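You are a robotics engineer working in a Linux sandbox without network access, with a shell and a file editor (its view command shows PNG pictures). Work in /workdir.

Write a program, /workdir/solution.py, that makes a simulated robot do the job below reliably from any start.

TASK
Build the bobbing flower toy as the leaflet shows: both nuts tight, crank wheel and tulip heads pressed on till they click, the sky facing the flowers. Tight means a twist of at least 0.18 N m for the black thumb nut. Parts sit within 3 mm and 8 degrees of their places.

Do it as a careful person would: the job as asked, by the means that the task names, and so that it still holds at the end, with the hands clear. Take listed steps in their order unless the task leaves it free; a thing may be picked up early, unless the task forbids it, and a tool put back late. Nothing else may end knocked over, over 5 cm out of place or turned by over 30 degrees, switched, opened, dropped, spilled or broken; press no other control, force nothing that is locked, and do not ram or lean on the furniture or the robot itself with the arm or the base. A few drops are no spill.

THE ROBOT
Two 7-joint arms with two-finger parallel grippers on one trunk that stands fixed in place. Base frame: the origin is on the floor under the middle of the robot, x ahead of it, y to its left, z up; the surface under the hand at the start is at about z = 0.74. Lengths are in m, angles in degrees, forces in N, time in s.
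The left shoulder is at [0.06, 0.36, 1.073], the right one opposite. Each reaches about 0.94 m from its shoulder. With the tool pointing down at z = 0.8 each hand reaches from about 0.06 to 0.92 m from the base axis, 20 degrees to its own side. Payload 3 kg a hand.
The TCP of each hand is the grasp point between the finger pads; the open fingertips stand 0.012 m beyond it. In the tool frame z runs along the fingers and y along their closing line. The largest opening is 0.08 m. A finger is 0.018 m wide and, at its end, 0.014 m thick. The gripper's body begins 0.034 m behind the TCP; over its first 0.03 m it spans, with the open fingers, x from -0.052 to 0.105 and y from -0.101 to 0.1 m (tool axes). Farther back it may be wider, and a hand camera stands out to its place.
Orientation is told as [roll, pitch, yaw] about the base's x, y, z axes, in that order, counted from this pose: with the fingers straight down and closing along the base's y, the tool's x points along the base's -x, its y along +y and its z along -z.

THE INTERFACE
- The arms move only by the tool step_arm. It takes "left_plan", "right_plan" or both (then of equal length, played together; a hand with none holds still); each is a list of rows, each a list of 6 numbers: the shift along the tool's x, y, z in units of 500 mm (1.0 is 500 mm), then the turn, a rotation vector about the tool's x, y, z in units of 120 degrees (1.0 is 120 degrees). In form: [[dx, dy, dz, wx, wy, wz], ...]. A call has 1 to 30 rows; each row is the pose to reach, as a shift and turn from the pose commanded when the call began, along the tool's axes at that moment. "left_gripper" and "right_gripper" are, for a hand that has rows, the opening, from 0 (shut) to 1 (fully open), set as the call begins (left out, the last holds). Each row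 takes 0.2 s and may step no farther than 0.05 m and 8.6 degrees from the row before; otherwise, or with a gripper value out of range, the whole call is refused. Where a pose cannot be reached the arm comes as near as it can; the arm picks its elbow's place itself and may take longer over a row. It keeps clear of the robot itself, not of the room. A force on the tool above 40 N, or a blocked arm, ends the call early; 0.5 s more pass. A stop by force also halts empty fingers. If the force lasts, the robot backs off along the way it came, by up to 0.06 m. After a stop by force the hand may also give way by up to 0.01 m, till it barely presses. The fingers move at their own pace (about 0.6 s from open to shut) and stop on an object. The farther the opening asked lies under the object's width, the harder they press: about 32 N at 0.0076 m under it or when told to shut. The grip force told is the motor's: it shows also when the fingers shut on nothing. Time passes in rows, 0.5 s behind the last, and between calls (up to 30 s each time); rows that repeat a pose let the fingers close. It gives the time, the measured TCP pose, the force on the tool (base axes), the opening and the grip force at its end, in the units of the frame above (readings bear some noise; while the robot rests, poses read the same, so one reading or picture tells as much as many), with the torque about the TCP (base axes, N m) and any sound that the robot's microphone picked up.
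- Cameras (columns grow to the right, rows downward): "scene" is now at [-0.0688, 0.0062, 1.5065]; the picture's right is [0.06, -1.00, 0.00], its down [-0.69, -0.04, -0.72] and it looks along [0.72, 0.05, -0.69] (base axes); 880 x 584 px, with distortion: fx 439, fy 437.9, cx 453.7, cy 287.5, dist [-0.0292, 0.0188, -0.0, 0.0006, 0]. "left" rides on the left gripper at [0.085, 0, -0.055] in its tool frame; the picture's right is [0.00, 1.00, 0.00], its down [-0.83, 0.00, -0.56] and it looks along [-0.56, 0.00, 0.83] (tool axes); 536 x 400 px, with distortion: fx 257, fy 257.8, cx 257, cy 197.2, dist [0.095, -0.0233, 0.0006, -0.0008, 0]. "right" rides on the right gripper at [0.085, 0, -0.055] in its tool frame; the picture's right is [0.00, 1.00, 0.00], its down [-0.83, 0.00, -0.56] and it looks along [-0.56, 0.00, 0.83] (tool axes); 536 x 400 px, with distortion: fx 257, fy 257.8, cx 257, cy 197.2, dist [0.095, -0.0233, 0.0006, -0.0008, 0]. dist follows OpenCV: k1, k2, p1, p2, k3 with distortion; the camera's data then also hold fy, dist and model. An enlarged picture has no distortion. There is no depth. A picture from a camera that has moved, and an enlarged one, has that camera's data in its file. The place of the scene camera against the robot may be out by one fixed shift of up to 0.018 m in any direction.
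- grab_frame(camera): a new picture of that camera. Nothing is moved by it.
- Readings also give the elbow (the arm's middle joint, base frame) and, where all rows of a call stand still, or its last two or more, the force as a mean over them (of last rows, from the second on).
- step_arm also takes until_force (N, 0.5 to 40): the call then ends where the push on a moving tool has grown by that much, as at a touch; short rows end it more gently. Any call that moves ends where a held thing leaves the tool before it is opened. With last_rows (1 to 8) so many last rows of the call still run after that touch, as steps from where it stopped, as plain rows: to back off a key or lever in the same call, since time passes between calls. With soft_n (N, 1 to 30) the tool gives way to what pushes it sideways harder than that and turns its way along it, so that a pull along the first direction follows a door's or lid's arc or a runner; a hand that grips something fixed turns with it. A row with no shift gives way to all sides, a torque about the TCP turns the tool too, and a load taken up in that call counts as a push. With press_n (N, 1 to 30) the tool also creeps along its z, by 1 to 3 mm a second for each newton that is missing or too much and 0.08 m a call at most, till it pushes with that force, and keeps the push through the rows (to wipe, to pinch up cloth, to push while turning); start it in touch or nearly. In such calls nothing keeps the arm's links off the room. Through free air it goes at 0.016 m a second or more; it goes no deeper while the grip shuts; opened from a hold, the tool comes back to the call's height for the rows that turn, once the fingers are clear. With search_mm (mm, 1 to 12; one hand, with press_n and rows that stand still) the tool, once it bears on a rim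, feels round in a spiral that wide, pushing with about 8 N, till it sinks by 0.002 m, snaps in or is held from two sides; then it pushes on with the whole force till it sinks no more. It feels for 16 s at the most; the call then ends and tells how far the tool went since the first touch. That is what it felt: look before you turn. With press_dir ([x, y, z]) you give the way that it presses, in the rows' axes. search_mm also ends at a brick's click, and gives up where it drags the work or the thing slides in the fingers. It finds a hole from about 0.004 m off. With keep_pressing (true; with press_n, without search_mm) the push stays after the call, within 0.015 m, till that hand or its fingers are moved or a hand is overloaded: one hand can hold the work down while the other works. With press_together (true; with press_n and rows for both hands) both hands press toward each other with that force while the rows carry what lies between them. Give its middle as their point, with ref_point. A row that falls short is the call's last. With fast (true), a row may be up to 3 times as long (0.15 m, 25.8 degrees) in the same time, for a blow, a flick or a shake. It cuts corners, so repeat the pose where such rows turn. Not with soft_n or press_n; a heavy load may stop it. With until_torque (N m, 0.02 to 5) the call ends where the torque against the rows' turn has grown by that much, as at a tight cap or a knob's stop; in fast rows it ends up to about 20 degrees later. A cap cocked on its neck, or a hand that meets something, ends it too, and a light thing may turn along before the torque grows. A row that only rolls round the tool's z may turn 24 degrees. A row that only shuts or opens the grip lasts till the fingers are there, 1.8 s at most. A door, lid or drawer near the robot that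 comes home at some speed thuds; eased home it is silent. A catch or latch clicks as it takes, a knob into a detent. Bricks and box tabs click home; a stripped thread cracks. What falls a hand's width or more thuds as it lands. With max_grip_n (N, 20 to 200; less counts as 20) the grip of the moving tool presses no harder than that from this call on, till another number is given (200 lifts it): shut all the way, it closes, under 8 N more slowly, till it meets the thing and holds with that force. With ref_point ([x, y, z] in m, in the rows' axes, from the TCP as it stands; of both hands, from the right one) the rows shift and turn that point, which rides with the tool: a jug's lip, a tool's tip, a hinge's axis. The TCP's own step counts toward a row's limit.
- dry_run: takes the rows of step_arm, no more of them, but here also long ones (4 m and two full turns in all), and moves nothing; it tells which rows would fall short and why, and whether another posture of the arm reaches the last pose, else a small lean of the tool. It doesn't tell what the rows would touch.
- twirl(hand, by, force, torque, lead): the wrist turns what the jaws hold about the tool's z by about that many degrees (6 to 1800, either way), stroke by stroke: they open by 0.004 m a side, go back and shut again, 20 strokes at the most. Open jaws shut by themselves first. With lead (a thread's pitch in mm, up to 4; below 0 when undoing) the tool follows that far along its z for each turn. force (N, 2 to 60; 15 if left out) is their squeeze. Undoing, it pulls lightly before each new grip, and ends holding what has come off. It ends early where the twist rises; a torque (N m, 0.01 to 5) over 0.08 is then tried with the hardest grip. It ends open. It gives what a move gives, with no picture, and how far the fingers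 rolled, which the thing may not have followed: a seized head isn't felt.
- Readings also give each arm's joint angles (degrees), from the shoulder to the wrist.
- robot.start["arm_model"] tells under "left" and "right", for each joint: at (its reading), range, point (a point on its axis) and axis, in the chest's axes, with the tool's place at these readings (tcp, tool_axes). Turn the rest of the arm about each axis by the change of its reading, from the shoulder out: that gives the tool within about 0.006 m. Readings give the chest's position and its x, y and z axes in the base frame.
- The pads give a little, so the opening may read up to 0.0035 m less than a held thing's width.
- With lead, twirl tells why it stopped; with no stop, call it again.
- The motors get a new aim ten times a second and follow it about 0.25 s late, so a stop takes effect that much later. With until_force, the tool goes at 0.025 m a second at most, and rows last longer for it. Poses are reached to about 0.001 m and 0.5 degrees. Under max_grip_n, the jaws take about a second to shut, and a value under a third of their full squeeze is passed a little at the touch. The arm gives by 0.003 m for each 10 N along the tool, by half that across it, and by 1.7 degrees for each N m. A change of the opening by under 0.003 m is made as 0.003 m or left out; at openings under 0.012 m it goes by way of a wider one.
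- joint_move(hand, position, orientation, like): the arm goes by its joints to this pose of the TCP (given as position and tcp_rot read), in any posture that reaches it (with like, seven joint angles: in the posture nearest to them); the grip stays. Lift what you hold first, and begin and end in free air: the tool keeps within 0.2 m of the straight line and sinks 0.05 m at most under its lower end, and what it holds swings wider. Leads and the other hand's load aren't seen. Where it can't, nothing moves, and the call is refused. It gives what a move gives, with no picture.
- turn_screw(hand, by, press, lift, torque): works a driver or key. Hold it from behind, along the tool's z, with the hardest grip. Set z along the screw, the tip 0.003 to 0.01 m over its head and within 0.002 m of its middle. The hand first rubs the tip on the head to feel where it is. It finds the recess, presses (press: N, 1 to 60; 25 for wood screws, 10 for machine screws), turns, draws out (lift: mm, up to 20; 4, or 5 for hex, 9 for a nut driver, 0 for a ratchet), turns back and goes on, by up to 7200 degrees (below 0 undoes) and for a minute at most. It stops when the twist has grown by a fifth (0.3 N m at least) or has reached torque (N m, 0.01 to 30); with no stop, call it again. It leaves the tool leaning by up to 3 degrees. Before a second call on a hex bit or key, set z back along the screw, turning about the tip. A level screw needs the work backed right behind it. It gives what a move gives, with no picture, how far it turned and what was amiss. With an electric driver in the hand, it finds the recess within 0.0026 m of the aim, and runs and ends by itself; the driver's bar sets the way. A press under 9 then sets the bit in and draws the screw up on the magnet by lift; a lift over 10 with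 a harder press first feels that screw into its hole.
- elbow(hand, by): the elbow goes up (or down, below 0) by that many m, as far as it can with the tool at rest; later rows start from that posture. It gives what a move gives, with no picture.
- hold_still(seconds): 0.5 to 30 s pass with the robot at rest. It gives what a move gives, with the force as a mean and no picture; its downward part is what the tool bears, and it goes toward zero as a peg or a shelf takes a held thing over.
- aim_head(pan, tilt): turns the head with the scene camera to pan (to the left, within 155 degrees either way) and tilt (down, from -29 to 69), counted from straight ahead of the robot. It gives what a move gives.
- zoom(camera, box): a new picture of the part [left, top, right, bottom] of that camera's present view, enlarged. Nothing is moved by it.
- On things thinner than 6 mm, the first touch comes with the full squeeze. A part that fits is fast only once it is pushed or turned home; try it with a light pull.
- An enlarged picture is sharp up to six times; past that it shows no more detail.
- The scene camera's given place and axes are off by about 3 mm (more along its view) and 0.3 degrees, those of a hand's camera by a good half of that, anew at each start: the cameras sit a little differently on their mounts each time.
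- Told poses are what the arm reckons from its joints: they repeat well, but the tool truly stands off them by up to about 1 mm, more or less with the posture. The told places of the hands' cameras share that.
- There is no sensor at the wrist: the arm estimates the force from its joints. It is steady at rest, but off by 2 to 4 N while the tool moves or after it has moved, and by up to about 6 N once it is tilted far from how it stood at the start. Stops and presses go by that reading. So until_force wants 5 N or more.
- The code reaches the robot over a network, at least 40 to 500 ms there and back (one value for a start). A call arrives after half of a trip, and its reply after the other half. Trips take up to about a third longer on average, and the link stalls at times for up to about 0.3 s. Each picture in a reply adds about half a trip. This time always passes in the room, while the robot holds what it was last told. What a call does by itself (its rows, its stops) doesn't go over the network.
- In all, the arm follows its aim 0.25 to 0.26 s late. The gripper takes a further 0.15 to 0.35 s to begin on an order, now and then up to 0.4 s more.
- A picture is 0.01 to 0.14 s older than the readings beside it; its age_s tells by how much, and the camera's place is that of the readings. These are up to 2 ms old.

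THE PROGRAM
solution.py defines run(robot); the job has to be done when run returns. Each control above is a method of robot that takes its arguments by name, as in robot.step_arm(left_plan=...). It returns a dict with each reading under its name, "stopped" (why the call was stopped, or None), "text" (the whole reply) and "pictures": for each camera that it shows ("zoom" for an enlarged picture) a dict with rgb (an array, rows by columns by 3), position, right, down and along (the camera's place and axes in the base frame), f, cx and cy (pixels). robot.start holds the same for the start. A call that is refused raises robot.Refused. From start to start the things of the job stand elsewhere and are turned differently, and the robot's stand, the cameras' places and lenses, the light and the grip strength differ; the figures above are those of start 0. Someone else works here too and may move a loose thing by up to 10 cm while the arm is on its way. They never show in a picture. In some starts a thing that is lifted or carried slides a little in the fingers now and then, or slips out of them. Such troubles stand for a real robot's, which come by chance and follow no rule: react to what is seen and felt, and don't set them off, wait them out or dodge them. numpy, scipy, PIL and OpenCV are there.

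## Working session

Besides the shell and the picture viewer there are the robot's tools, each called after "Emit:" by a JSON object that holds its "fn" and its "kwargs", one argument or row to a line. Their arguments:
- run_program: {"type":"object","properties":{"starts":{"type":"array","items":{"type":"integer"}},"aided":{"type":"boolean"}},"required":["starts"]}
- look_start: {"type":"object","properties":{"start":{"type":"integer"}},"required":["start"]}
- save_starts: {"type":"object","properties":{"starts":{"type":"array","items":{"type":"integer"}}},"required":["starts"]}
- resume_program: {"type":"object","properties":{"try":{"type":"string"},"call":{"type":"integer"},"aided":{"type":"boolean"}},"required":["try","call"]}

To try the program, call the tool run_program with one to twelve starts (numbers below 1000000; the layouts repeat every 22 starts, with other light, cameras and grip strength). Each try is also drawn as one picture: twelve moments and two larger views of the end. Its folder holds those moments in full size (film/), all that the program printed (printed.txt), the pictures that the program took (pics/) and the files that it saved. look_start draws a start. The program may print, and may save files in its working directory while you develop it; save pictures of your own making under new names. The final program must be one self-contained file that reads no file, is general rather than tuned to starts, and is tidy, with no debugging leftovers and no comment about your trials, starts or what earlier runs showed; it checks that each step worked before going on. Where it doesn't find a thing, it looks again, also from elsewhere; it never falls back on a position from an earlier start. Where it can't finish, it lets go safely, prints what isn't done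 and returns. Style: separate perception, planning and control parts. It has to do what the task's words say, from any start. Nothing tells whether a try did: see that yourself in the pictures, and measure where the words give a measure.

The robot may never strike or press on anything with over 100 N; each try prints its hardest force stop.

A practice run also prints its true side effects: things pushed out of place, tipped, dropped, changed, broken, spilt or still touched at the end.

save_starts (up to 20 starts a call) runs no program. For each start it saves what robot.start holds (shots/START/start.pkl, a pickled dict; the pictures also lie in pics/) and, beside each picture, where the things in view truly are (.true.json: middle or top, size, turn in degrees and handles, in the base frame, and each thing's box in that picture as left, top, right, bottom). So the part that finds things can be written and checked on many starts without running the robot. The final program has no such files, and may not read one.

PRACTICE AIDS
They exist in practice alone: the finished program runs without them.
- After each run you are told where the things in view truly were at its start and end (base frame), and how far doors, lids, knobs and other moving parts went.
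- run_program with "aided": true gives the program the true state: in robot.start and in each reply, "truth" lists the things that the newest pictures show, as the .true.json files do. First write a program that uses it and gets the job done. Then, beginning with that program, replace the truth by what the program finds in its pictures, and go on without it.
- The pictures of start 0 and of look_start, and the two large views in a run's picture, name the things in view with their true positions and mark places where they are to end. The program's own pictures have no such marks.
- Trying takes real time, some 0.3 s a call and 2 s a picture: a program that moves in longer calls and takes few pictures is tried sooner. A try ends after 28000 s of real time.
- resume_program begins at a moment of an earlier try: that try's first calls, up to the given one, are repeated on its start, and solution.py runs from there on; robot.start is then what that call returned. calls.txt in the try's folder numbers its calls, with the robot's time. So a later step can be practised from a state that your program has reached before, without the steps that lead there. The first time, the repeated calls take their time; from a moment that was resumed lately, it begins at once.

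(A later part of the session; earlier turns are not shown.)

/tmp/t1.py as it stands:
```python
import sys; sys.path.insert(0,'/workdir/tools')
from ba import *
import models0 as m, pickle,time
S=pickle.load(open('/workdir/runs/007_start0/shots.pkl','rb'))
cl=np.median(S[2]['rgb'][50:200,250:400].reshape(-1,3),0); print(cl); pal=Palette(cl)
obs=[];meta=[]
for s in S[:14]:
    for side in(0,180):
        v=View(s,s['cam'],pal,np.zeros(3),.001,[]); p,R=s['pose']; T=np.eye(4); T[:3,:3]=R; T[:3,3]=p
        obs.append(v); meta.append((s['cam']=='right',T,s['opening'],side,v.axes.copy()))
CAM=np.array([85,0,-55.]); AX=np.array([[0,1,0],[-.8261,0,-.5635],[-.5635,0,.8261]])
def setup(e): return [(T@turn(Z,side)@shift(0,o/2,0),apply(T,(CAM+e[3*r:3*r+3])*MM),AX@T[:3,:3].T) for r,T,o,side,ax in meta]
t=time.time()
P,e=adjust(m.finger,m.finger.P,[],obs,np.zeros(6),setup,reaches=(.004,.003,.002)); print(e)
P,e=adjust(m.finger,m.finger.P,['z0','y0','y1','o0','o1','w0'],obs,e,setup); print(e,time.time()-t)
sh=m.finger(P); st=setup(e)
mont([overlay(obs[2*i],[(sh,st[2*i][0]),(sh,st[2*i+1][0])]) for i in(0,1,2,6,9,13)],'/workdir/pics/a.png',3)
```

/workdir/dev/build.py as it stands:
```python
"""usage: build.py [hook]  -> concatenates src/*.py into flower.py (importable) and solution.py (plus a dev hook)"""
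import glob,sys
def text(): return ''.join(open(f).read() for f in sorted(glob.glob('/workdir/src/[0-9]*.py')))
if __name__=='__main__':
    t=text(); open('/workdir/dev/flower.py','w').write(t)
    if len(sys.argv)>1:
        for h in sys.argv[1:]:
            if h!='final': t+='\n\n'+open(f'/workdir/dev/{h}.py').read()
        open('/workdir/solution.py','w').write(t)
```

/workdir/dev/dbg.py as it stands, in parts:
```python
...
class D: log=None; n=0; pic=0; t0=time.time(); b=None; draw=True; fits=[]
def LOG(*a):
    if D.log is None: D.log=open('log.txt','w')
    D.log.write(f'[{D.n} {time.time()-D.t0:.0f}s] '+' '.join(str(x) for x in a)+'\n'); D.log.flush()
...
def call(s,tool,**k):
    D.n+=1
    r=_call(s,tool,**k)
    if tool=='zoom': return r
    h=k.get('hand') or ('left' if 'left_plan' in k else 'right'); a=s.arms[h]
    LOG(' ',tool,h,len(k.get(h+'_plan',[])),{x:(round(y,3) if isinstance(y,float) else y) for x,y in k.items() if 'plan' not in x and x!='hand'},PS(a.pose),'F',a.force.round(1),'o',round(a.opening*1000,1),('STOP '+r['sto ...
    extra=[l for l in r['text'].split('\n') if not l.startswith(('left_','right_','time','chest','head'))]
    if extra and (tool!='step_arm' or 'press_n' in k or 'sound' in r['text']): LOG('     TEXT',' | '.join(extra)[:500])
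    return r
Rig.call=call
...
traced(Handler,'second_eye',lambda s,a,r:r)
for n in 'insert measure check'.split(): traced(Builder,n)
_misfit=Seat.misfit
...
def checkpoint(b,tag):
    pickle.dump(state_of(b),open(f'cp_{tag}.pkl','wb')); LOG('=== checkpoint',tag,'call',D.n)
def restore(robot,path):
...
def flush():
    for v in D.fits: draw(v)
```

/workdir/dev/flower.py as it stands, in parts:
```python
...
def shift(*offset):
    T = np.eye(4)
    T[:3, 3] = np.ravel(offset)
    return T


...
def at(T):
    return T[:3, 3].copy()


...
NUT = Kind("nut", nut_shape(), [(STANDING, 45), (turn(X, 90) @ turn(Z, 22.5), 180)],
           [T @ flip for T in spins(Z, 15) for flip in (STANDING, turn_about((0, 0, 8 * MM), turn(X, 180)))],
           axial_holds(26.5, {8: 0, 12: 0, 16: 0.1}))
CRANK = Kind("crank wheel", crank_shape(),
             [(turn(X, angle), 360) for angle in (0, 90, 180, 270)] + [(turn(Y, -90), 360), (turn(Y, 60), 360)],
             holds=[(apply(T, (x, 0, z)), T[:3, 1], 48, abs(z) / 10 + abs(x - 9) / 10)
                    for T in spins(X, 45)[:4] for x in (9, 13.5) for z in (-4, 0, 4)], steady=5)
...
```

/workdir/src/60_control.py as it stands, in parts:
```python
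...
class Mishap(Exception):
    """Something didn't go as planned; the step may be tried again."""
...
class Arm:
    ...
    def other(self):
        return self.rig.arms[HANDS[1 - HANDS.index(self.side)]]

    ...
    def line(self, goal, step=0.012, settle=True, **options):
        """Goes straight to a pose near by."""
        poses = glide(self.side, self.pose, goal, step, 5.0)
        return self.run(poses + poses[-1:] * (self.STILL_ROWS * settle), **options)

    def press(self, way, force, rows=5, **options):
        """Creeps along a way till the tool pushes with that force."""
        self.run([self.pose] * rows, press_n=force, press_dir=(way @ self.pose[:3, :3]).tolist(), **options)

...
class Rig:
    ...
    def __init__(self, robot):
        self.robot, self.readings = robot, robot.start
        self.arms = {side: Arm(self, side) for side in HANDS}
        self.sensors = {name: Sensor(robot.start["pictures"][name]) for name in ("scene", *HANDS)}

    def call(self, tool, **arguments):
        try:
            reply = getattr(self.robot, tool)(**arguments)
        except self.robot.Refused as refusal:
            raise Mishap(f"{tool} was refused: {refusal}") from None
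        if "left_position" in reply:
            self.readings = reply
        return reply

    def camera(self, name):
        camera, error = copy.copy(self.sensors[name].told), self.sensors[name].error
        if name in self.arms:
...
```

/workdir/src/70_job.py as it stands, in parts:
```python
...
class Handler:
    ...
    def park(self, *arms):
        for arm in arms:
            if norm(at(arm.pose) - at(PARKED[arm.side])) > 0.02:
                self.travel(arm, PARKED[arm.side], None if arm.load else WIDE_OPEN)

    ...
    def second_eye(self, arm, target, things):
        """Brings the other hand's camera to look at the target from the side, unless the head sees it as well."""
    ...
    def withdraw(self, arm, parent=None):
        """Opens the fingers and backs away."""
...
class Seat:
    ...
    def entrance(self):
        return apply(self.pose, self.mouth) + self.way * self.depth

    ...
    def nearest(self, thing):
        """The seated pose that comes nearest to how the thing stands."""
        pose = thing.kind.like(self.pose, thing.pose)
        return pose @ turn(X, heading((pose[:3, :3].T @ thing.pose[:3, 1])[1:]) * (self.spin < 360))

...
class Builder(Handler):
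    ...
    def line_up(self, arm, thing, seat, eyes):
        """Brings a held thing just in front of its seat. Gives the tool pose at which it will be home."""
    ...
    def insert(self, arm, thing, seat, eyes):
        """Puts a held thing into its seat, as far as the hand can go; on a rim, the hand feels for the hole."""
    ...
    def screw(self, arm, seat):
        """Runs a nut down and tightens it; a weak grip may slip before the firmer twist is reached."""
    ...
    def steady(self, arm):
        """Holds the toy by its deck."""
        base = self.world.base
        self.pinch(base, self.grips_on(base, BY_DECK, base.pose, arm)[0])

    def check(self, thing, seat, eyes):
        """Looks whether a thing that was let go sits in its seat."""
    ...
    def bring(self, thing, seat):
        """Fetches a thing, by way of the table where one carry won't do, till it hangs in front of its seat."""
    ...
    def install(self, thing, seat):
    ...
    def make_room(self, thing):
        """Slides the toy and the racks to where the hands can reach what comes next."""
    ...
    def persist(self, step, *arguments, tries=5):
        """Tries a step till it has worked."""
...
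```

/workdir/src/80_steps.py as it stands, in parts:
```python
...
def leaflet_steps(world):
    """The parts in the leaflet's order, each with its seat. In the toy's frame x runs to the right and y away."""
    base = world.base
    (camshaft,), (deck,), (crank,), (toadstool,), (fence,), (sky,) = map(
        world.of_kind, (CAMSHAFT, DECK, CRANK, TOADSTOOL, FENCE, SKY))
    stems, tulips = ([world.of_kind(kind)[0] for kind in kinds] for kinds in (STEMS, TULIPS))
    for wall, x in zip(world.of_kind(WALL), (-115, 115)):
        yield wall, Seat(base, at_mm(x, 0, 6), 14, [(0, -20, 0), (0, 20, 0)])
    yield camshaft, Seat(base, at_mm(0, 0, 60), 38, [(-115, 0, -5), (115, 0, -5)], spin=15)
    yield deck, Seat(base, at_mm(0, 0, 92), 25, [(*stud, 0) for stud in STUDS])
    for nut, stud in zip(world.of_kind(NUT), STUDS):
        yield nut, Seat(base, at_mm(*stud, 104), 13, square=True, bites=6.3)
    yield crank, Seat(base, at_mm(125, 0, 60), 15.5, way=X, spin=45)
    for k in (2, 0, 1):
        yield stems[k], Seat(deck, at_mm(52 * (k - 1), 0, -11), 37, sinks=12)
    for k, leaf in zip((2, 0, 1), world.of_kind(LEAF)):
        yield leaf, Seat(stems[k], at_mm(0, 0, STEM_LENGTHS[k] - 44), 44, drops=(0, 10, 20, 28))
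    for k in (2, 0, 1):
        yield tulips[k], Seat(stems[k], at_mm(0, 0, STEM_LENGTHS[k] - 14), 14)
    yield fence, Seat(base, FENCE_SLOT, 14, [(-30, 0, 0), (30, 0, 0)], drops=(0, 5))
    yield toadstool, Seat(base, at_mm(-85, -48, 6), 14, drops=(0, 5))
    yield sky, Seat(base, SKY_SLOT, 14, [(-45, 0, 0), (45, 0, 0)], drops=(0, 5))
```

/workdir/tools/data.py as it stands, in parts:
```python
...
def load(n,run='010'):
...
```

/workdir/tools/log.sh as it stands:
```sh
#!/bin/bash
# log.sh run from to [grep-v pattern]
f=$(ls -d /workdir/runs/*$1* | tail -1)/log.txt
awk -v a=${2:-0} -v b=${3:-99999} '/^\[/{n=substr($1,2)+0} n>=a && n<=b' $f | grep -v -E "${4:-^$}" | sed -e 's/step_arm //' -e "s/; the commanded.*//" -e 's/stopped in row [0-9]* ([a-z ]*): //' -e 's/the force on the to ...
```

```bash
cd /workdir; cat src/70_job.py
```

```text
# ======================================================================================================
# The job
# ======================================================================================================

PARKED = {"left": tool_pose((0.40, 0.55, 1.0), -25), "right": tool_pose((0.40, -0.55, 1.0), 25)}
HOVER, STANDOFF = 0.005, 0.035
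TOY_PLAY = (3, 3, 0.7, 0.2, 0.2, 1)


def ball(centre, radius):
    return centre + radius * np.vstack([np.eye(3), -np.eye(3)])


def corners_of(things, margin=0.008):
    return np.vstack([ball(corner, margin) for thing in things for corner in apply(thing.pose, thing.shape.corners)])


class Handler:
    """Finds things, takes them, carries them and puts them down."""

    def __init__(self, robot):
        self.rig, self.world = Rig(robot), World()
        self.arms = self.rig.arms

    # ---- Getting about

    def space(self, arm=None, without=()):
        loads = [each.load for each in self.arms.values() if each is arm]
        return Space(self.world.clouds([*without, *loads]) + ([arm_cloud(arm.other.side, arm.other.pose)] if arm else []))

    def travel(self, arm, goal, opening=None):
        """Takes a hand to a pose by a clear way."""
        stretches = route(arm.side, arm.pose, goal, self.space(arm), opening or arm.opening, arm.load)
        if stretches is None:
            raise Mishap(f"there is no clear way for the {arm.side} hand")
        poses = [T for stretch in stretches for T in stretch + stretch[-1:]]
        arm.run(poses + poses[-1:] * 2, opening)
        if norm(at(arm.pose) - at(goal)) > 0.012:
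            raise Mishap(f"the {arm.side} hand fell short of its goal")

    def park(self, *arms):
        for arm in arms:
            if norm(at(arm.pose) - at(PARKED[arm.side])) > 0.02:
                self.travel(arm, PARKED[arm.side], None if arm.load else WIDE_OPEN)

    def recover(self):
        """Backs the hands out of wherever they were working, and looks at everything anew."""
        for arm in self.arms.values():
            if arm.engaged and arm.load:
                station = arm.engaged.station
                if arm.line(shift(station.way * station.length) @ arm.pose, 0.004, until_force=15):
                    arm.engaged = None
            if arm.engaged:
                self.withdraw(arm)
        self.survey()

    # ---- Looking

    def overview(self):
        (x, y), (dx, dy) = WORK_AREA
        return self.rig.look("scene", np.vstack([grid((x - dx, x + dx), (y - dy, y + dy), [TABLE]), (x + dx, y, TABLE + 0.25)]))

    def calibrate_hand(self, arm):
        """Finds how a hand's camera sits, from its own fingers seen against the table."""
        for x, y in ((0.52, 0.33), (0.48, 0.25), (0.56, 0.4)):
            T = tool_pose((x, y * np.sign(SHOULDERS[arm.side][1]), 1.02), lean=-12)
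            arm.run(glide(arm.side, arm.pose, T, 0.04) + [T] * 4, WIDE_OPEN)
            view = self.rig.look(arm.side, apply(arm.pose, grid((-0.02, 0.02), (-0.06, 0.06), [0])))
            error = mount_error(view, arm.fingers)
            if error is not None:
                self.rig.sensors[arm.side].error = error @ arm.pose[:3, :3]
                arm.run(glide(arm.side, arm.pose, PARKED[arm.side], 0.04))
                return
        raise Mishap(f"the {arm.side} camera doesn't show its fingers")

    def calibrate_head(self):
        """Finds how the head's camera sits, from the toy's base as a hand's camera sees it."""
        base, arm = self.world.base, self.arms["right"]
        if not find(self.world, base, [self.overview()]):
            raise Mishap("the base isn't in sight")
        head = self.rig.look("scene", corners_of([base], 0.02), 0.015)
        rough, views = base.pose, []
        for yaw in (0, 70):
            T = shift(base.middle[0], base.middle[1], 1.0) @ turn(Z, yaw) @ shift(-0.14, 0, 0) @ DOWN
            self.travel(arm, within_reach(arm.side, T))
            views.append(self.rig.look(arm.side, corners_of([base], 0.03)))
        self.park(arm)
        if not track(self.world, base, views, spread=(10, 10, 1, 0.2, 0.2, 10)):
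            raise Mishap("the base isn't in sight")
        self.rig.sensors["scene"].error += at(base.pose) - at(rough)
        head.origin = head.origin + at(base.pose) - at(rough)
        self.rig.sensors["scene"].error += fit([Guess(base.shape, base.pose, base.pose, np.zeros(6))], [head])["scene"]

    def survey(self):
        """Brings the place of everything on the table up to date, as the head sees it."""
        self.park(*self.arms.values())
        views = [self.overview()]
        roots = [thing for thing in self.world.things if thing.parent is None]
        for root in roots:
            if root.known and not track(self.world, root, views, far=0.01):
                root.forget()
        for root in roots:
            if not root.known:
                find(self.world, root, views)

    def sight(self, thing, arm):
        """Corrects a standing thing's pose with a hand's camera."""
        root = thing.root
        views = [self.rig.look(arm.side, corners_of([thing], 0.012 if thing is root else 0.025))]
        if not track(self.world, root, views, far=0.02):
            raise Mishap(f"the {root.kind.name} isn't where it was")
        if thing is not root:
            guess = refit(self.world, thing, views, (1, 1, 0.3, 2, 2, 2))
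            if not trusted(guess):
                raise Mishap(f"the {thing.kind.name} isn't where it was")
            thing.pose = guess.pose

    def sight_load(self, arm):
        thing = arm.load
        if not track_held(self.world, thing, arm.pose, [self.rig.look(arm.side, corners_of([thing], 0.015))]):
            raise Mishap(f"the {thing.kind.name} can't be made out in the fingers")

    def second_eye(self, arm, target, things):
        """Brings the other hand's camera to look at the target from the side, unless the head sees it as well."""
        helper, first = arm.other, self.rig.camera(arm.side).origin
        shapes = [(thing.shape, thing.pose) for thing in things]
        others = self.world.placed(things) + [(HAND, arm.pose), *arm.fingers]
        by_head = 0.6 * view_worth(self.rig.camera("scene").origin, target, first, shapes, others)
        if not helper.engaged:
            for worth, T in lookouts(helper.side, target, first, shapes, others, self.space(helper))[:3]:
                if worth > by_head and route(helper.side, helper.pose, T, self.space(helper), WIDE_OPEN):
                    self.travel(helper, T, WIDE_OPEN)
                    return helper.side
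        return "scene"

    # ---- Taking and letting go

    def plan(self, thing, goals):
        """The first carry of the shortest chain that brings a thing to one of the goals."""
        arm, space = thing.parent, self.space(without=[thing])
        holding = (arm.side, inverse(thing.local), arm.load_width) if isinstance(arm, Arm) else None
        stops = resting_places(thing.kind, space)
        for count in (1, 2, 3):
            chain = plan_carries(thing.kind, first_station(thing), goals, stops, space, count, holding)
            if chain:
                return chain[0]
        raise Mishap(f"no hand can bring the {thing.kind.name} to its place")

    def reach_for(self, thing, grip):
        """Brings the open fingers round a thing."""
        arm, believed = self.arms[grip.side], thing.pose

        def tool():
            return thing.kind.like(thing.pose, believed) @ inverse(believed) @ grip.tool

        if not arm.other.engaged:
            self.park(arm.other)
        self.travel(arm, shift(grip.back) @ grip.tool, grip.opening)
        self.sight(thing, arm)
        if norm(at(tool()) - at(grip.tool)) > 0.015:
            raise Mishap(f"the {thing.kind.name} has been moved")
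        arm.line(shift(grip.back * 0.8) @ tool(), settle=False)
        arm.engaged = grip
        arrived = arm.line(tool(), until_force=8)
        self.sight(thing, arm)
        if not arrived or norm(at(tool()) - at(arm.pose)) > 0.005:
            raise Mishap(f"the fingers didn't get round the {thing.kind.name}")
        if norm(at(tool()) - at(arm.pose)) > 0.001:
            arm.line(tool(), 0.002, until_force=8)
        return arm

    def pinch(self, thing, grip):
        arm = self.reach_for(thing, grip)
        if not arm.grip(grip.width):
            raise Mishap(f"the fingers didn't close on the {thing.kind.name}")
        return arm

    def take(self, thing, grip):
        arm = self.pinch(thing, grip)
        thing.attach(arm, grip.station.pose if thing.kind is SKY else None)
        arm.load, arm.load_width = thing, arm.opening
        arm.line(shift(grip.station.way * grip.station.length) @ arm.pose, 0.006, settle=False)
        arm.engaged = None

    def withdraw(self, arm, parent=None):
        """Opens the fingers and backs away."""
        grip, arm.engaged = arm.engaged, None
        if arm.load:
            arm.load.attach(parent)
            arm.load = None
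        arm.set_opening(grip.opening)
        arm.line(shift(grip.back) @ arm.pose, 0.008)

    def approach(self, grip, gap):
        """Carries the load till it is that far from its station; on the way it is seen how it lies in the fingers."""
        arm, station = self.arms[grip.side], grip.station
        planned = arm.load.local
        self.travel(arm, within_reach(arm.side, shift(station.way * (gap + STANDOFF)) @ grip.tool))
        self.sight_load(arm)
        arm.engaged = grip
        if not arm.line(shift(station.way * gap) @ self.tool_for(arm.load, station.pose), until_force=8):
            raise Mishap(f"the {arm.side} hand met something on its way")
        return arm

    def tool_for(self, thing, pose):
        """The tool pose that puts a held thing at that pose or at the nearest of its twins."""
        return thing.kind.like(pose, thing.pose) @ inverse(thing.local)

    def put_down(self, thing, grip):
        arm = self.approach(grip, 0.008)
        arm.line(shift(0, 0, -0.002) @ self.tool_for(thing, grip.station.pose), 0.0015, until_force=6)
        thing.pose = thing.kind.like(grip.station.pose, thing.pose)
        self.withdraw(arm)

    # ---- Holding and sliding what stands on the table

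    def grips_on(self, root, holds, goal, arm=None):
        """How a hand can hold a thing that stands by itself, where it is and at a goal."""
        whole = Kind(root.kind.name, self.world.group_shape(root), [], holds=holds)
        space = self.space(arm, self.world.group(root))
        chain = plan_carries(whole, Station(root.pose), [Station(goal)], (), space, 1, hands=[arm.side] if arm else HANDS)
        if not chain:
            raise Mishap(f"no hand can get hold of the {root.kind.name}")
        return chain[0]

    def slide(self, root, goal, holds):
        """Moves a thing along the table with all that rides on it."""
        start = root.pose
        if norm(apply(goal, root.shape.corners) - apply(start, root.shape.corners)) < 0.03:
            return
        grip, last = self.grips_on(root, holds, goal)
        arm = self.pinch(root, grip)
        start, held = root.pose, inverse(root.pose) @ arm.pose
        count = 1 + int(max(norm(at(goal) - at(start)) / 0.004, norm(turn_vector(inverse(start) @ goal)) / 1.5))
        arm.run([between(start, goal, min(k / count, 1)) @ held for k in range(1, count + 3)])
        root.pose, arm.engaged = goal, last
        self.withdraw(arm)
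        self.sight(root, arm)


class Seat:
    """A part's place: its pose on its host, the way out of it and how deep the part goes in (mm).

    mouth:  where the two first meet, in the part's frame.
    spin:   if the part may be turned anyhow about its x axis, the step in which that is tried.
    sinks:  how much farther the part may go in by itself.
    bites:  how far out the part stands when it begins to need screwing or pressing.
    drops:  from how high the part may be let fall where the hand can't take it all the way."""

    def __init__(self, host, local, depth, mouth=((0, 0, 0),), way=Z, spin=360, square=False, sinks=0, bites=0, drops=(0,)):
        self.host, self.local, self.local_way, self.spin, self.square = host, local, way, spin, square
        self.depth, self.mouth, self.sinks, self.bites, self.drops = (np.array(size) * MM
                                                                      for size in (depth, mouth, sinks, bites, drops))

    @property
    def pose(self):
        return self.host.pose @ self.local

    @property
    def way(self):
        return self.pose[:3, :3] @ self.local_way

    @property
    def entrance(self):
        return apply(self.pose, self.mouth) + self.way * self.depth

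    def stations(self):
        return [Station(shift(self.way * drop) @ self.pose @ T, self.way, self.depth - drop + HOVER + 0.003,
                        drop / self.depth * 2, self.square, drop) for T in spins(X, self.spin) for drop in self.drops]

    def nearest(self, thing):
        """The seated pose that comes nearest to how the thing stands."""
        pose = thing.kind.like(self.pose, thing.pose)
        return pose @ turn(X, heading((pose[:3, :3].T @ thing.pose[:3, 1])[1:]) * (self.spin < 360))

    def misfit(self, thing):
        """How far the thing stands out of the seat, beside it (m) and askew (degrees)."""
        seated = self.nearest(thing)
        off = thing.middle - apply(seated, thing.shape.middle)
        out = off @ self.way
        return max(out, min(0, out + self.sinks)), norm(off - out * self.way), norm(turn_vector(inverse(seated) @ thing.pose))


class Builder(Handler):
    """Puts the toy together."""

    def measure(self, arm, thing, seat, eyes):
        """Measures a held thing and its seat together, in the pictures of two cameras."""
        world, host = self.world, seat.host
        points = np.vstack([ball(point, 0.03) for point in seat.entrance] + [ball(at(arm.pose), 0.015)])
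        views = [self.rig.look(name, points, 0.0003 if name == arm.side else 0.002) for name in eyes]
        track(world, world.base, views, spread=TOY_PLAY, far=0.015)
        if not track_held(world, thing, arm.pose, views):
            raise Mishap(f"the {thing.kind.name} can't be made out in the fingers")
        apart = world.moving_parts() if host.kind not in MOVING else world.group(host)[1:]
        play = (2, 2, 3, 1, 1, 0) if host.kind in STEMS else (2, 2, 0.7, 0.2, 0.2, 0.7)
        guesses = [Guess(thing.shape, thing.pose, arm.pose, HELD),
                   Guess(world.group_shape(host, apart), host.pose, shift(seat.entrance.mean(axis=0)), play)]
        fit(guesses, views, world.placed([thing, *world.group(host, apart)]), 0.0015)
        if not trusted(guesses[1]):
            raise Mishap(f"the {host.kind.name} isn't where it was")
        thing.pose, host.pose = guesses[0].pose, guesses[1].pose

    def line_up(self, arm, thing, seat, eyes):
        """Brings a held thing just in front of its seat. Gives the tool pose at which it will be home."""
        for _ in range(3):
            self.measure(arm, thing, seat, eyes)
            home = seat.nearest(thing) @ inverse(thing.local)
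            hover = shift(seat.way * (seat.depth + HOVER)) @ home
            change = inverse(arm.pose) @ hover
            arm.line(hover, 0.004, until_force=8)
            if norm(at(change)) < 0.0045 and norm(turn_vector(change)) < 2.5:
                break
        return home

    def insert(self, arm, thing, seat, eyes):
        """Puts a held thing into its seat, as far as the hand can go; on a rim, the hand feels for the hole."""
        short = arm.engaged.station.short + seat.bites
        for _ in range(3):
            home = self.line_up(arm, thing, seat, eyes)

            def lacking():
                return (at(arm.pose) - at(home)) @ seat.way - short

            arm.line(shift(seat.way * (short - 0.001)) @ home, 0.0015, until_force=7)
            if lacking() > 0.002 and short < 0.008:
                arm.press(-seat.way, 9, search_mm=3)
            if lacking() < 0.002:
                return
            arm.line(shift(seat.way * (seat.depth + HOVER)) @ home, 0.005)
        raise Mishap(f"the {thing.kind.name} doesn't go in")

    def screw(self, arm, seat):
        """Runs a nut down and tightens it; a weak grip may slip before the firmer twist is reached."""
        if arm.load:
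            arm.load.attach(seat.host, seat.nearest(arm.load))
            arm.load = None
        if not any(arm.twirl(1200, 0.12) for _ in range(4)):
            raise Mishap("the nut doesn't run down")
        if not any(arm.twirl(120, torque) for torque in (0.27, 0.27, 0.27, 0.21)):
            raise Mishap("the nut doesn't get tight")

    def steady(self, arm):
        """Holds the toy by its deck."""
        base = self.world.base
        self.pinch(base, self.grips_on(base, BY_DECK, base.pose, arm)[0])

    def check(self, thing, seat, eyes):
        """Looks whether a thing that was let go sits in its seat."""
        world = self.world
        stems = [part for part in world.moving_parts() if part.kind in STEMS]
        views = [self.rig.look(name, corners_of([thing, *stems], 0.02), 0.001) for name in eyes]
        track(world, world.base, views, [thing], TOY_PLAY, 0.015)
        for stem in stems:
            track_stem(world, stem, views)
        guess = refit(world, thing, views, (2, 2, 4, 3, 3, 3), reach=0.005)
        if not trusted(guess):
            thing.forget()
            raise Mishap(f"the {thing.kind.name} isn't in its place")
        before, thing.pose = thing.pose, guess.pose
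        out, beside, askew = seat.misfit(thing)
        if out > 0.002 or beside > 0.0025 or askew > 6:
            raise Mishap(f"the {thing.kind.name} doesn't sit right")
        thing.pose = before if thing in stems else seat.nearest(thing)

    def bring(self, thing, seat):
        """Fetches a thing, by way of the table where one carry won't do, till it hangs in front of its seat."""
        for _ in range(5):
            goals = seat.stations()
            pick, place = self.plan(thing, goals)
            if pick:
                self.take(thing, pick)
            if place.station in goals:
                return self.approach(place, place.station.length)
            self.put_down(thing, place)
        raise Mishap(f"the {thing.kind.name} doesn't get to its place")

    def install(self, thing, seat):
        arm = self.bring(thing, seat)
        eyes = [arm.side, self.second_eye(arm, seat.entrance.mean(axis=0), [thing, seat.host])]
        self.insert(arm, thing, seat, eyes)
        if thing.kind is NUT:
            self.screw(arm, seat)
        self.withdraw(arm, seat.host)
        thing.pose = seat.nearest(thing)
        self.check(thing, seat, eyes)
        self.park(arm.other)

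    def make_room(self, thing):
        """Slides the toy and the racks to where the hands can reach what comes next."""
        world = self.world
        base, (cradle, _, sky_rack, _) = world.base, world.racks

        def around(root):
            return self.space(without=world.group(root))

        if thing.kind is WALL and len(world.group(base)) > 1:
            self.slide(base, building_site(base.pose, around(base)), BY_WALL)
        if thing is world.of_kind(NUT)[0]:
            self.slide(cradle, giving_way(cradle, cradle.home, around(cradle)), BY_POSTS)
            self.slide(base, building_site(base.pose, around(base)), BY_DECK)
        if thing.kind is FENCE:
            self.slide(sky_rack, swung_in(sky_rack, sky_rack.home, around(sky_rack)), BY_PICKET)
            self.slide(base, finishing_site(base.pose, thing.pose, around(base)), BY_DECK)

    def persist(self, step, *arguments, tries=5):
        """Tries a step till it has worked."""
        for attempt in range(tries):
            try:
                if attempt:
                    self.recover()
                return step(*arguments)
            except Mishap as mishap:
                trouble = mishap
                print(f"Trouble: {mishap}.")
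        raise trouble
```

```bash
cd /workdir; W=260 tools/log.sh 030 0 999 | head -40; cat dev/t1.py dev/t2.py; tail -30 /tmp/dry16.txt | cut -c1-220
```

```text
[245] home [712.3 -87.8 802.9] yaw 88 lean 34>57
[246] right 17 {until_force: 7} [ 710.7 -100.6 803.3] yaw 88 lean 34>57 F [ 0.3 -0.4 -1.3] o 47.9 STOP touch
[246] >>> out 12.9 left [727.4 52. 838.4] [-1.4 1.4 -0.7]
[248] right 8 {press_n: 10, } [712.6 -87.4 803. ] yaw 88 lean 34>56 F [-4. -8.8 1.3] o 47.9 
[248] TEXT right joints allow a turn about the tools z of: [250.0, -170.0]
[248] >>> out -0.4 left [727.8 53.5 838.1] [ 0.4 3.8 -0.8]
[250] right 8 {press_n: 15, } [713.8 -84.1 803.2] yaw 88 lean 34>56 F [ -3.7 -14.4 0.8] o 47.9 
[250] TEXT right joints allow a turn about the tools z of: [0.0, -170.0]
[250] >>> out -3.9 left [728.6 55.7 838.3] [-0.1 8.9 -0.2]
[252] right 8 {press_n: 20, } [714.9 -80.1 803.3] yaw 88 lean 34>56 F [ -5.6 -19.7 3.2] o 47.9 
[252] TEXT right joints allow a turn about the tools z of: [0.0, -170.0] | heard: snap
[252] >>> out -8.0 left [729.6 58.9 838.2] [-0.2 12.6 -0.8]
[254] right 8 {press_n: 25, } [716.3 -76.2 803.8] yaw 88 lean 34>56 F [ -6.2 -23.8 1.3] o 47.9 
[254] TEXT right joints allow a turn about the tools z of: [0.0, -170.0]
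[254] >>> out -12.0 left [730.7 62.3 838.1] [ 2.5 15.9 -1.2]
[256] right 8 {press_n: 30, } [717.6 -72.4 803.5] yaw 88 lean 34>55 F [ -5.5 -28. 0.3] o 47.9 
[256] TEXT right joints allow a turn about the tools z of: [0.0, -170.0]
[256] >>> out -15.9 left [731.7 65.1 838.3] [ 2.3 21. 1.4]
def run(robot):
    b=Builder(robot)
    try:
        [b.calibrate_hand(a) for a in b.arms.values()]; b.calibrate_head(); b.survey(); checkpoint(b,'survey')
        LOG([(t.kind.name,at(t.pose).round(3).tolist()) if t.known else t.kind.name+' ???' for t in b.world.things])
        print([t.kind.name for t in b.world.things if not t.known], {k:(s.error*1000).round(1).tolist() for k,s in b.rig.sensors.items()})
    finally: flush()
def run(robot):
    b=restore(robot,'/workdir/runs/024_start0/cp_nuton.pkl'); w=b.world; arm=b.arms['left']; D.n=171
    try:
        S=list(leaflet_steps(w)); t,s=S[4]; t.attach(s.host,s.pose); arm.load=None
        arm.line(shift(0,0,.055)@arm.pose); b.check(t,s,['left','right'])
        t,s=S[5]; b.persist(b.install,t,s,tries=2); checkpoint(b,'i5')
        t,s=S[6]; arm=b.bring(t,s); checkpoint(b,'brought')
        eyes=[arm.side,b.second_eye(arm,s.entrance.mean(axis=0),[t,s.host])]
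        home=b.line_up(arm,t,s,eyes); LOG('home',PS(home))
        b.steady(arm.other); checkpoint(b,'steady')
    except Mishap as e: print('MISHAP',e)
    finally: flush()
0: wal:L wal:L[12s] cam:L dec:L <[0.72, 0.044] -91 d60 0.592/0.659> nut:L nut:R cra:LR(2)[9s] sho:R med:R lon:R lea:R lea:L lea:R pur:R red:R yel:R <pull 14 B [5, -30] -91>
1: wal:L wal:L[11s] cam:L dec:R <[0.734, 0.041] -91 d56 0.606/0.670> nut:L nut:R cra:LR(2)[14s] sho:R med:R lon:R lea:R lea:R lea:R pur:R(2) red:R yel:R <pull 20 B [0, -40] -91>
2: wal:L wal:L[9s] cam:R dec:R <[0.748, -0.004] -87 d27 0.629/0.673> nut:L nut:R cra:LR(2) sho:R med:R lon:R lea:R lea:R lea:R pur:R(2) red:R yel:R <pull 7 B [-25, -60] -93>
3: wal:L wal:L[9s] cam:R dec:R <[0.723, 0.037] -90 d54 0.595/0.660> nut:L nut:R cra:LR(2)[7s] sho:R med:R lon:R lea:R lea:R lea:R pur:R(2) red:R yel:R <pull 20 B [0, -60] -90>
4: wal:L wal:L[9s] cam:R dec:L <[0.738, 0.02] -93 d46 0.619/0.662> nut:L nut:R cra:LR(2) sho:R med:R lon:R lea:R lea:R lea:R pur:R red:R yel:R <pull 3 B [-5, -40] -93>
5: wal:L wal:L[8s] cam:R dec:L <[0.744, 0.044] -97 d49 0.623/0.671> nut:L nut:R cra:LR(2) sho:R med:R lon:R lea:R(2) lea:R lea:R pur:R red:R yel:R <pull 9 B [-5, -70] -91>
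6: wal:L wal:L[7s] cam:R dec:R <[0.727, 0.033] -92 d56 0.603/0.659> nut:L nut:R cra:LR(2) sho:R(2) med:R lon:R lea:R lea:L lea:R pur:R red:R yel:R <pull 0 B [5, -40] -89>
7: wal:L wal:L[7s] cam:R dec:R <[0.78, 0.01] -95 d15 0.665/0.694> nut:L(2)[7s] nut:R cra:LR(3) sho:R(2) med:R lon:R lea:R lea:L lea:R pur:---[8s] red:R yel:R <pull 21 B [-25, 0] -89>
8: wal:L wal:L[8s] cam:R dec:R <[0.731, 0.012] -89 d40 0.610/0.659> nut:L nut:R cra:LR(2) sho:R med:R lon:R lea:R lea:R lea:Rv10 pur:---[7s] red:R yel:R <pull 17 B [-5, -60] -92>
9: wal:L wal:L[9s] cam:L dec:L <[0.737, 0.042] -94 d36 0.613/0.669> nut:L nut:R cra:LR(2)[6s] sho:R med:R lon:R lea:R lea:R lea:R pur:R red:R yel:R <pull 0 B [-5, -100] -91>
10: wal:L wal:L[11s] cam:R dec:R <[0.731, 0.034] -94 d51 0.610/0.660> nut:L nut:R cra:LR(2)[7s] sho:R med:R lon:R lea:R(2) lea:R lea:R pur:R red:R yel:R <pull 20 B [-15, -130] -94>
11: wal:L wal:L[9s] cam:R dec:L <[0.727, 0.03] -91 d56 0.603/0.659> nut:L nut:R cra:LR(2) sho:R med:R lon:R lea:R lea:R lea:R pur:R(2) red:R yel:R <pull 0 B [0, -60] -91>
12: wal:L wal:R[12s] cam:R dec:L <[0.739, 0.029] -93 d51 0.617/0.667> nut:L nut:R cra:LR(2)[7s] sho:R med:R lon:R lea:R lea:R lea:R pur:R red:R yel:R <pull 6 B [0, -30] -90>
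13: wal:L wal:L[11s] cam:R dec:R <[0.722, 0.033] -90 d46 0.596/0.658> nut:L nut:R cra:LR(2) sho:R med:R lon:R lea:R lea:R lea:Rv10 pur:R(2) red:R yel:R <pull 0 B [0, -80] -90>
14: wal:L wal:L[8s] cam:R dec:R <[0.73, 0.038] -92 d59 0.604/0.664> nut:RL nut:R cra:LR(2)[7s] sho:R med:R lon:R lea:R lea:R lea:R pur:R red:R yel:R <pull 18 B [0, -10] -89>
15: wal:L wal:L[8s] cam:R dec:R <[0.739, -0.001] -91 d46 0.625/0.659> nut:L nut:R cra:LR(2) sho:R(2) med:R lon:R lea:R lea:R lea:Rv10 pur:R(2) red:R yel:R <pull 1 B [0, 0] -91>
16: wal:L wal:L cam:R dec:L <[0.732, 0.027] -92 d56 0.610/0.661> nut:L nut:R cra:LR(2) sho:R med:R lon:R lea:R lea:R lea:R pur:R red:R yel:R <pull 0 B [0, -40] -89>
17: wal:L wal:L[11s] cam:R dec:L <[0.733, 0.031] -92 d40 0.610/0.664> nut:L nut:R cra:LR(2)[7s] sho:R(2) med:R lon:R lea:R lea:R lea:R pur:R red:R yel:R <pull 21 B [0, 0] -89>
18: wal:L wal:L[6s] cam:L dec:L <[0.711, 0.064] -91 d49 0.577/0.659> nut:L nut:R cra:LR(2) sho:R med:R lon:R lea:R lea:R lea:R pur:R red:R yel:R <pull 3 B [0, -70] -91>
19: wal:L wal:L[9s] cam:L dec:L <[0.732, 0.045] -91 d61 0.603/0.670> nut:L nut:R cra:LR(2) sho:R med:R lon:R lea:R lea:R lea:R pur:---[6s] red:R yel:R <pull 21 B [5, -50] -91>
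20: wal:L wal:L[11s] cam:R dec:L <[0.745, 0.039] -91 d60 0.617/0.679> nut:L[8s] nut:R cra:LR(3)[8s] sho:R med:R lon:R lea:R(2) lea:L lea:R pur:R red:R yel:R <pull 17 B [5, -10] -85>
21: wal:L wal:L[11s] cam:R dec:R <[0.731, 0.021] -91 d51 0.610/0.659> nut:L nut:R cra:LR(2)[8s] sho:R med:R lon:R lea:R lea:R lea:R pur:---[8s] red:R yel:R <pull 21 B [0, 0] -91>
```

View /workdir/start0/pics/000_scene.png

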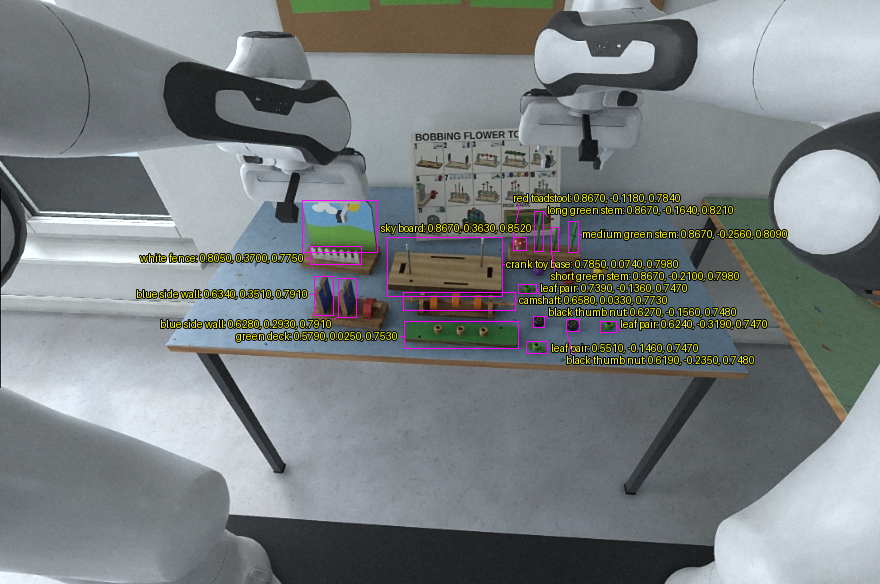

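```bash
cd /workdir; ls runs/030_start0 runs/028_start0; cat runs/030_start0/printed.txt | head; tail -12 runs/030_start0/calls.txt | cut -c1-200; cat tools/dry.py; cat tools/cp.py tools/ov.py
```

```text
runs/028_start0:
calls.txt
cp_brought.pkl
cp_i5.pkl
cp_steady.pkl
film
film.png
log.txt
ov
pics
printed.txt
solution.py

runs/030_start0:
calls.txt
film
film.png
log.txt
ov
pics
printed.txt
solution.py
246 995.2 s step_arm
247 995.4 s zoom
248 997.9 s step_arm
249 998.2 s zoom
250 1000.7 s step_arm
251 1000.9 s zoom
252 1003.5 s step_arm
253 1003.7 s zoom
254 1006.2 s step_arm
255 1006.4 s zoom
256 1008.9 s step_arm
257 1009.2 s zoom
import sys,time; sys.path.insert(0,'/workdir/tools')
from worlds import *
import flower
def PS(T): return f"{angle_between(T[:3,2],-Z):.0f}>{heading(T[:3,2]):.0f}"
def site(w):
    old=w.base.pose; w.base.pose=building_site(old,Space(w.clouds(w.group(w.base)))); T=w.base.pose
    return f"<{at(T)[:2].round(3).tolist()} {heading(T[:3,0]):.0f} d{norm(at(T)-at(old))*1000:.0f} "+'/'.join(f"{posture(s,T@at_mm(*st,135)@DOWN)[0]:.3f}" for s,st in zip(HANDS,STUDS))+'>'
def dry(n,verbose=False,only=None):
    w=world(n); out=[f"{n}:"]
    for k,(th,seat) in enumerate(leaflet_steps(w)):
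        t=time.time(); ch=None
        if k==1: site(w)
        if k==4: w.racks[0].pose=giving_way(w.racks[0],w.racks[0].pose,Space(w.clouds([w.racks[0]]))); out.append(site(w))
        if th.kind is FENCE:
            R=w.racks[2]; h=R.pose; R.pose=swung_in(R,h,Space(w.clouds(w.group(R)))); old=w.base.pose
            w.base.pose=T=finishing_site(old,th.pose,Space(w.clouds(w.group(w.base)))); out.append(f"<pull {norm(turn_vector(inverse(h)@R.pose)):.0f} B {((at(T)-at(old))[:2]*1000).round().astype(int).tolist()} {heading(T[:3,0]):.0f}>")
        if only and k not in only:
            th.attach(seat.host,seat.pose)
            if th.kind in STEMS: th.pose=shift(0,0,-.006)@th.pose
            continue
        space=Space(w.clouds([th])); stops=resting_places(th.kind,space)
        for c in(1,2):
            ch=plan_carries(th.kind,first_station(th),seat.stations(),stops,space,c)
            if ch: break
        nm=''.join(x[:3] for x in th.kind.name.split()[:1])
        if ch: m=nm+':'+''.join(a.side[0].upper() for a,b in ch)+(f'({sum(a.cost+b.cost for a,b in ch):.0f})' if sum(a.cost+b.cost for a,b in ch)>1.5 else '')+(f'v{ch[-1][1].station.short*1000:.0f}' if ch[-1][1].station.short else '')
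        else: m=nm+':---'
        if verbose: print(m,f'{time.time()-t:.1f}s',[(PS(a.tool),round(a.cost,1),PS(b.tool),round(b.cost,1),(at(inverse(b.station.pose)@b.tool)*1000).round().tolist()) for a,b in ch or []])
        elif time.time()-t>6: m+=f'[{time.time()-t:.0f}s]'
        out.append(m); th.attach(seat.host,shift(-seat.way*ch[-1][1].station.short)@ch[-1][1].station.pose if ch else seat.pose)
        if th.kind in STEMS: th.pose=shift(0,0,-.006)@th.pose
    print(' '.join(out),flush=True); return w
if __name__=='__main__':
    only=eval(sys.argv[2]) if len(sys.argv)>2 else None; ns=eval(sys.argv[1])
    for n in np.ravel(ns): dry(int(n),np.ndim(ns)==0,only)
"offline Builder from a checkpoint: cp(path)"
import sys,glob; sys.path.insert(0,'/workdir/dev')
import os; os.makedirs('/tmp/off',exist_ok=True); os.chdir('/tmp/off')
exec(open('/workdir/dev/flower.py').read()+open('/workdir/dev/dbg.py').read())
def LOG(*a): print(*a)
class Fake: start=None
def cp(run,tag): return restore(Fake(),sorted(glob.glob(f'/workdir/runs/*{run}*/cp_{tag}.pkl'))[-1])
"usage: ov.py run cols scale n1 n2 a-b ..."
import sys,glob,os; sys.path.insert(0,'/workdir/tools')
from mont import mont
run=sorted(glob.glob(f'/workdir/runs/*{sys.argv[1]}*'))[-1]; fs=sorted(glob.glob(run+'/ov/*.jpg')); sel=[]
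for a in sys.argv[4:]:
    lo,hi=(map(int,a.split('-')) if '-' in a else (int(a),int(a))); sel+=[f for f in fs if lo<=int(os.path.basename(f)[:4])<=hi]
from PIL import Image
ims=[Image.open(f).convert('RGB') for f in (sel or fs)]; ims=[i.resize((536,int(i.size[1]*536/i.size[0]))) if i.size[0]>600 and len(ims)>2 else i for i in ims]
mont(ims,'/workdir/pics/a.png',int(sys.argv[2]),float(sys.argv[3])); print(run,len(ims))
```

```bash
cd /workdir; python - <<'EOF'
import re
p='src/60_control.py'; s=open(p).read()
s=s.replace('''        self.robot, self.readings = robot, robot.start
''','''        self.robot, self.readings, self.clicks = robot, robot.start, 0
''')
s=s.replace('''            self.readings = reply
        return reply
''','''            self.readings = reply
        sounds = [line for line in reply["text"].splitlines() if line.startswith("heard")]
        self.clicks += any("snap" in line or "click" in line for line in sounds)
        return reply
''')
open(p,'w').write(s)

p='src/70_job.py'; s=open(p).read()
s=s.replace('''        for arm in self.arms.values():
            if arm.engaged and arm.load:''','''        for arm in sorted(self.arms.values(), key=lambda arm: arm.load is None):
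            if arm.engaged and arm.load:''')
s=s.replace('''        planned = arm.load.local
''','')
a=s.index('    def insert(self'); b=s.index('    def screw(self')
s=s[:a]+'''    def insert(self, arm, thing, seat, home):
        """Puts a held thing into its seat, as far as the hand can go; on a rim, the hand feels for the hole."""
        short = arm.engaged.station.short + seat.bites

        def lacking():
            return (at(arm.pose) - at(home)) @ seat.way - short

        arm.line(shift(seat.way * (short - 0.001)) @ home, 0.0015, until_force=7)
        if lacking() > 0.002 and short < 0.008:
            arm.press(-seat.way, 9, search_mm=3)
        if lacking() > 0.002:
            raise Mishap(f"the {thing.kind.name} doesn't go in")

    def click_on(self, arm, thing, seat, clicks):
        """Presses a part on, no harder than it takes to hear one click more than so many."""
        for force in (12, 17, 22, 26, 30, 30):
            if self.rig.clicks == clicks:
                arm.press(-seat.way, force, rows=8)
        arm.press(-seat.way, 1, rows=8)
        if self.rig.clicks == clicks:
            raise Mishap(f"the {thing.kind.name} doesn't click")

'''+s[b:]
a=s.index('    def install(self'); b=s.index('    def make_room(self')
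s=s[:a]+'''    def install(self, thing, seat):
        arm = self.bring(thing, seat)
        eyes = [arm.side, self.second_eye(arm, seat.entrance.mean(axis=0), [thing, seat.host])]
        home, clicks = self.line_up(arm, thing, seat, eyes), self.rig.clicks
        if thing.kind is CRANK:
            self.steady(arm.other)
        self.insert(arm, thing, seat, home)
        if thing.kind is NUT:
            self.screw(arm, seat)
        elif seat.bites:
            self.click_on(arm, thing, seat, clicks)
        self.withdraw(arm, seat.host)
        if arm.other.engaged:
            self.withdraw(arm.other)
        thing.pose = seat.nearest(thing)
        self.check(thing, seat, eyes)
        self.park(arm.other)

'''+s[b:]
open(p,'w').write(s)
p='src/80_steps.py'; s=open(p).read()
s=s.replace("15.5, way=X, spin=45)","15.5, way=X, spin=45, bites=3)").replace("STEM_LENGTHS[k] - 14), 14)","STEM_LENGTHS[k] - 14), 14, bites=3)")
open(p,'w').write(s)
p='dev/dbg.py'; s=open(p).read()
s=s.replace("'press_n' in k or 'sound' in r['text'])","'heard' in r['text'])").replace("for n in 'insert measure check'.split()","for n in 'insert measure check click_on screw steady install'.split()")
s=s.replace("extra=[l for l in r['text'].split('\\n') if not l.startswith(('left_','right_','time','chest','head'))]","extra=[l for l in r['text'].split('\\n') if not l.startswith(('left_','right_','time','chest','head ','left joints','right joints'))]\n    if 'heard' in r['text'] and not hasattr(D,'keys'): D.keys=1; LOG('KEYS',[(x,r[x]) for x in r if 'heard' in x or 'sound' in x])")
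open(p,'w').write(s)
EOF
cat > dev/t3.py <<'EOF'
def run(robot):
    b=restore(robot,'/workdir/runs/028_start0/cp_i5.pkl'); w=b.world
    try:
        for k,(t,s) in enumerate(leaflet_steps(w)):
            if 6<=k<=9:
                b.persist(b.install,t,s,tries=1); checkpoint(b,f'i{k}')
    except Mishap as e: print('MISHAP',e)
    finally: flush()
EOF
python dev/build.py dbg t3; python -c "import pickle;print(pickle.load(open('runs/028_start0/cp_i5.pkl','rb'))['n'])"
```

```text
206
```

Emit:
{"fn": "resume_program", "kwargs": {
  "try": "028_start0",
  "call": 206
}}

```text
start 0: the program ran to its end; ended at 1179 s after 120 calls; force stops 0; side effects: none; picture: runs/031_start0/film.png
truly, at the start (base frame, m): crank toy base middle [0.785, 0.074, 0.798], turned -91.0 degrees; blue side wall middle [0.634, 0.351, 0.791], turned -95.0 degrees; blue side wall middle [0.628, 0.293, 0.791], turned -95.0 degrees; camshaft middle [0.658, 0.033, 0.773], turned 99.0 degrees; green deck middle [0.579, 0.025, 0.753], turned -91.0 degrees; medium green stem middle [0.867, -0.256, 0.809], turned -90.0 degrees; leaf pair middle [0.739, -0.136, 0.747], turned -75.0 degrees; long green stem middle [0.867, -0.164, 0.821], turned -90.0 degrees; leaf pair middle [0.551, -0.146, 0.747], turned -109.0 degrees; short green stem middle [0.867, -0.21, 0.798], turned -90.0 degrees; leaf pair middle [0.624, -0.319, 0.747], turned -56.0 degrees; red toadstool middle [0.867, -0.118, 0.784], turned -90.0 degrees; white fence middle [0.805, 0.37, 0.775], turned -97.0 degrees; sky board middle [0.867, 0.363, 0.852], turned -97.0 degrees; black thumb nut middle [0.627, -0.156, 0.748], turned -71.0 degrees; black thumb nut middle [0.619, -0.235, 0.748], turned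 -107.0 degrees
truly, at the end (base frame, m): crank toy base middle [0.727, 0.052, 0.798], turned -96.0 degrees; blue side wall middle [0.739, 0.167, 0.789], turned -96.0 degrees; blue side wall middle [0.715, -0.062, 0.789], turned -96.0 degrees; camshaft middle [0.726, 0.047, 0.801], turned -6.0 degrees; green deck middle [0.728, 0.052, 0.845], turned -96.0 degrees; medium green stem middle [0.734, 0.104, 0.873], turned -66.0 degrees; leaf pair middle [0.739, -0.136, 0.747], turned -75.0 degrees; long green stem middle [0.729, 0.052, 0.894], turned -111.0 degrees; leaf pair middle [0.551, -0.146, 0.747], turned -109.0 degrees; short green stem middle [0.722, 0.0, 0.868], turned -97.0 degrees; leaf pair middle [0.624, -0.319, 0.747], turned -56.0 degrees; red toadstool middle [0.868, -0.118, 0.784], turned -90.0 degrees; white fence middle [0.805, 0.37, 0.775], turned -97.0 degrees; sky board middle [0.867, 0.363, 0.852], turned -97.0 degrees; black thumb nut middle [0.717, 0.146, 0.852], turned -35.0 degrees; black thumb nut middle [0.737, -0.041, 0.852], turned -170.0 degrees
```

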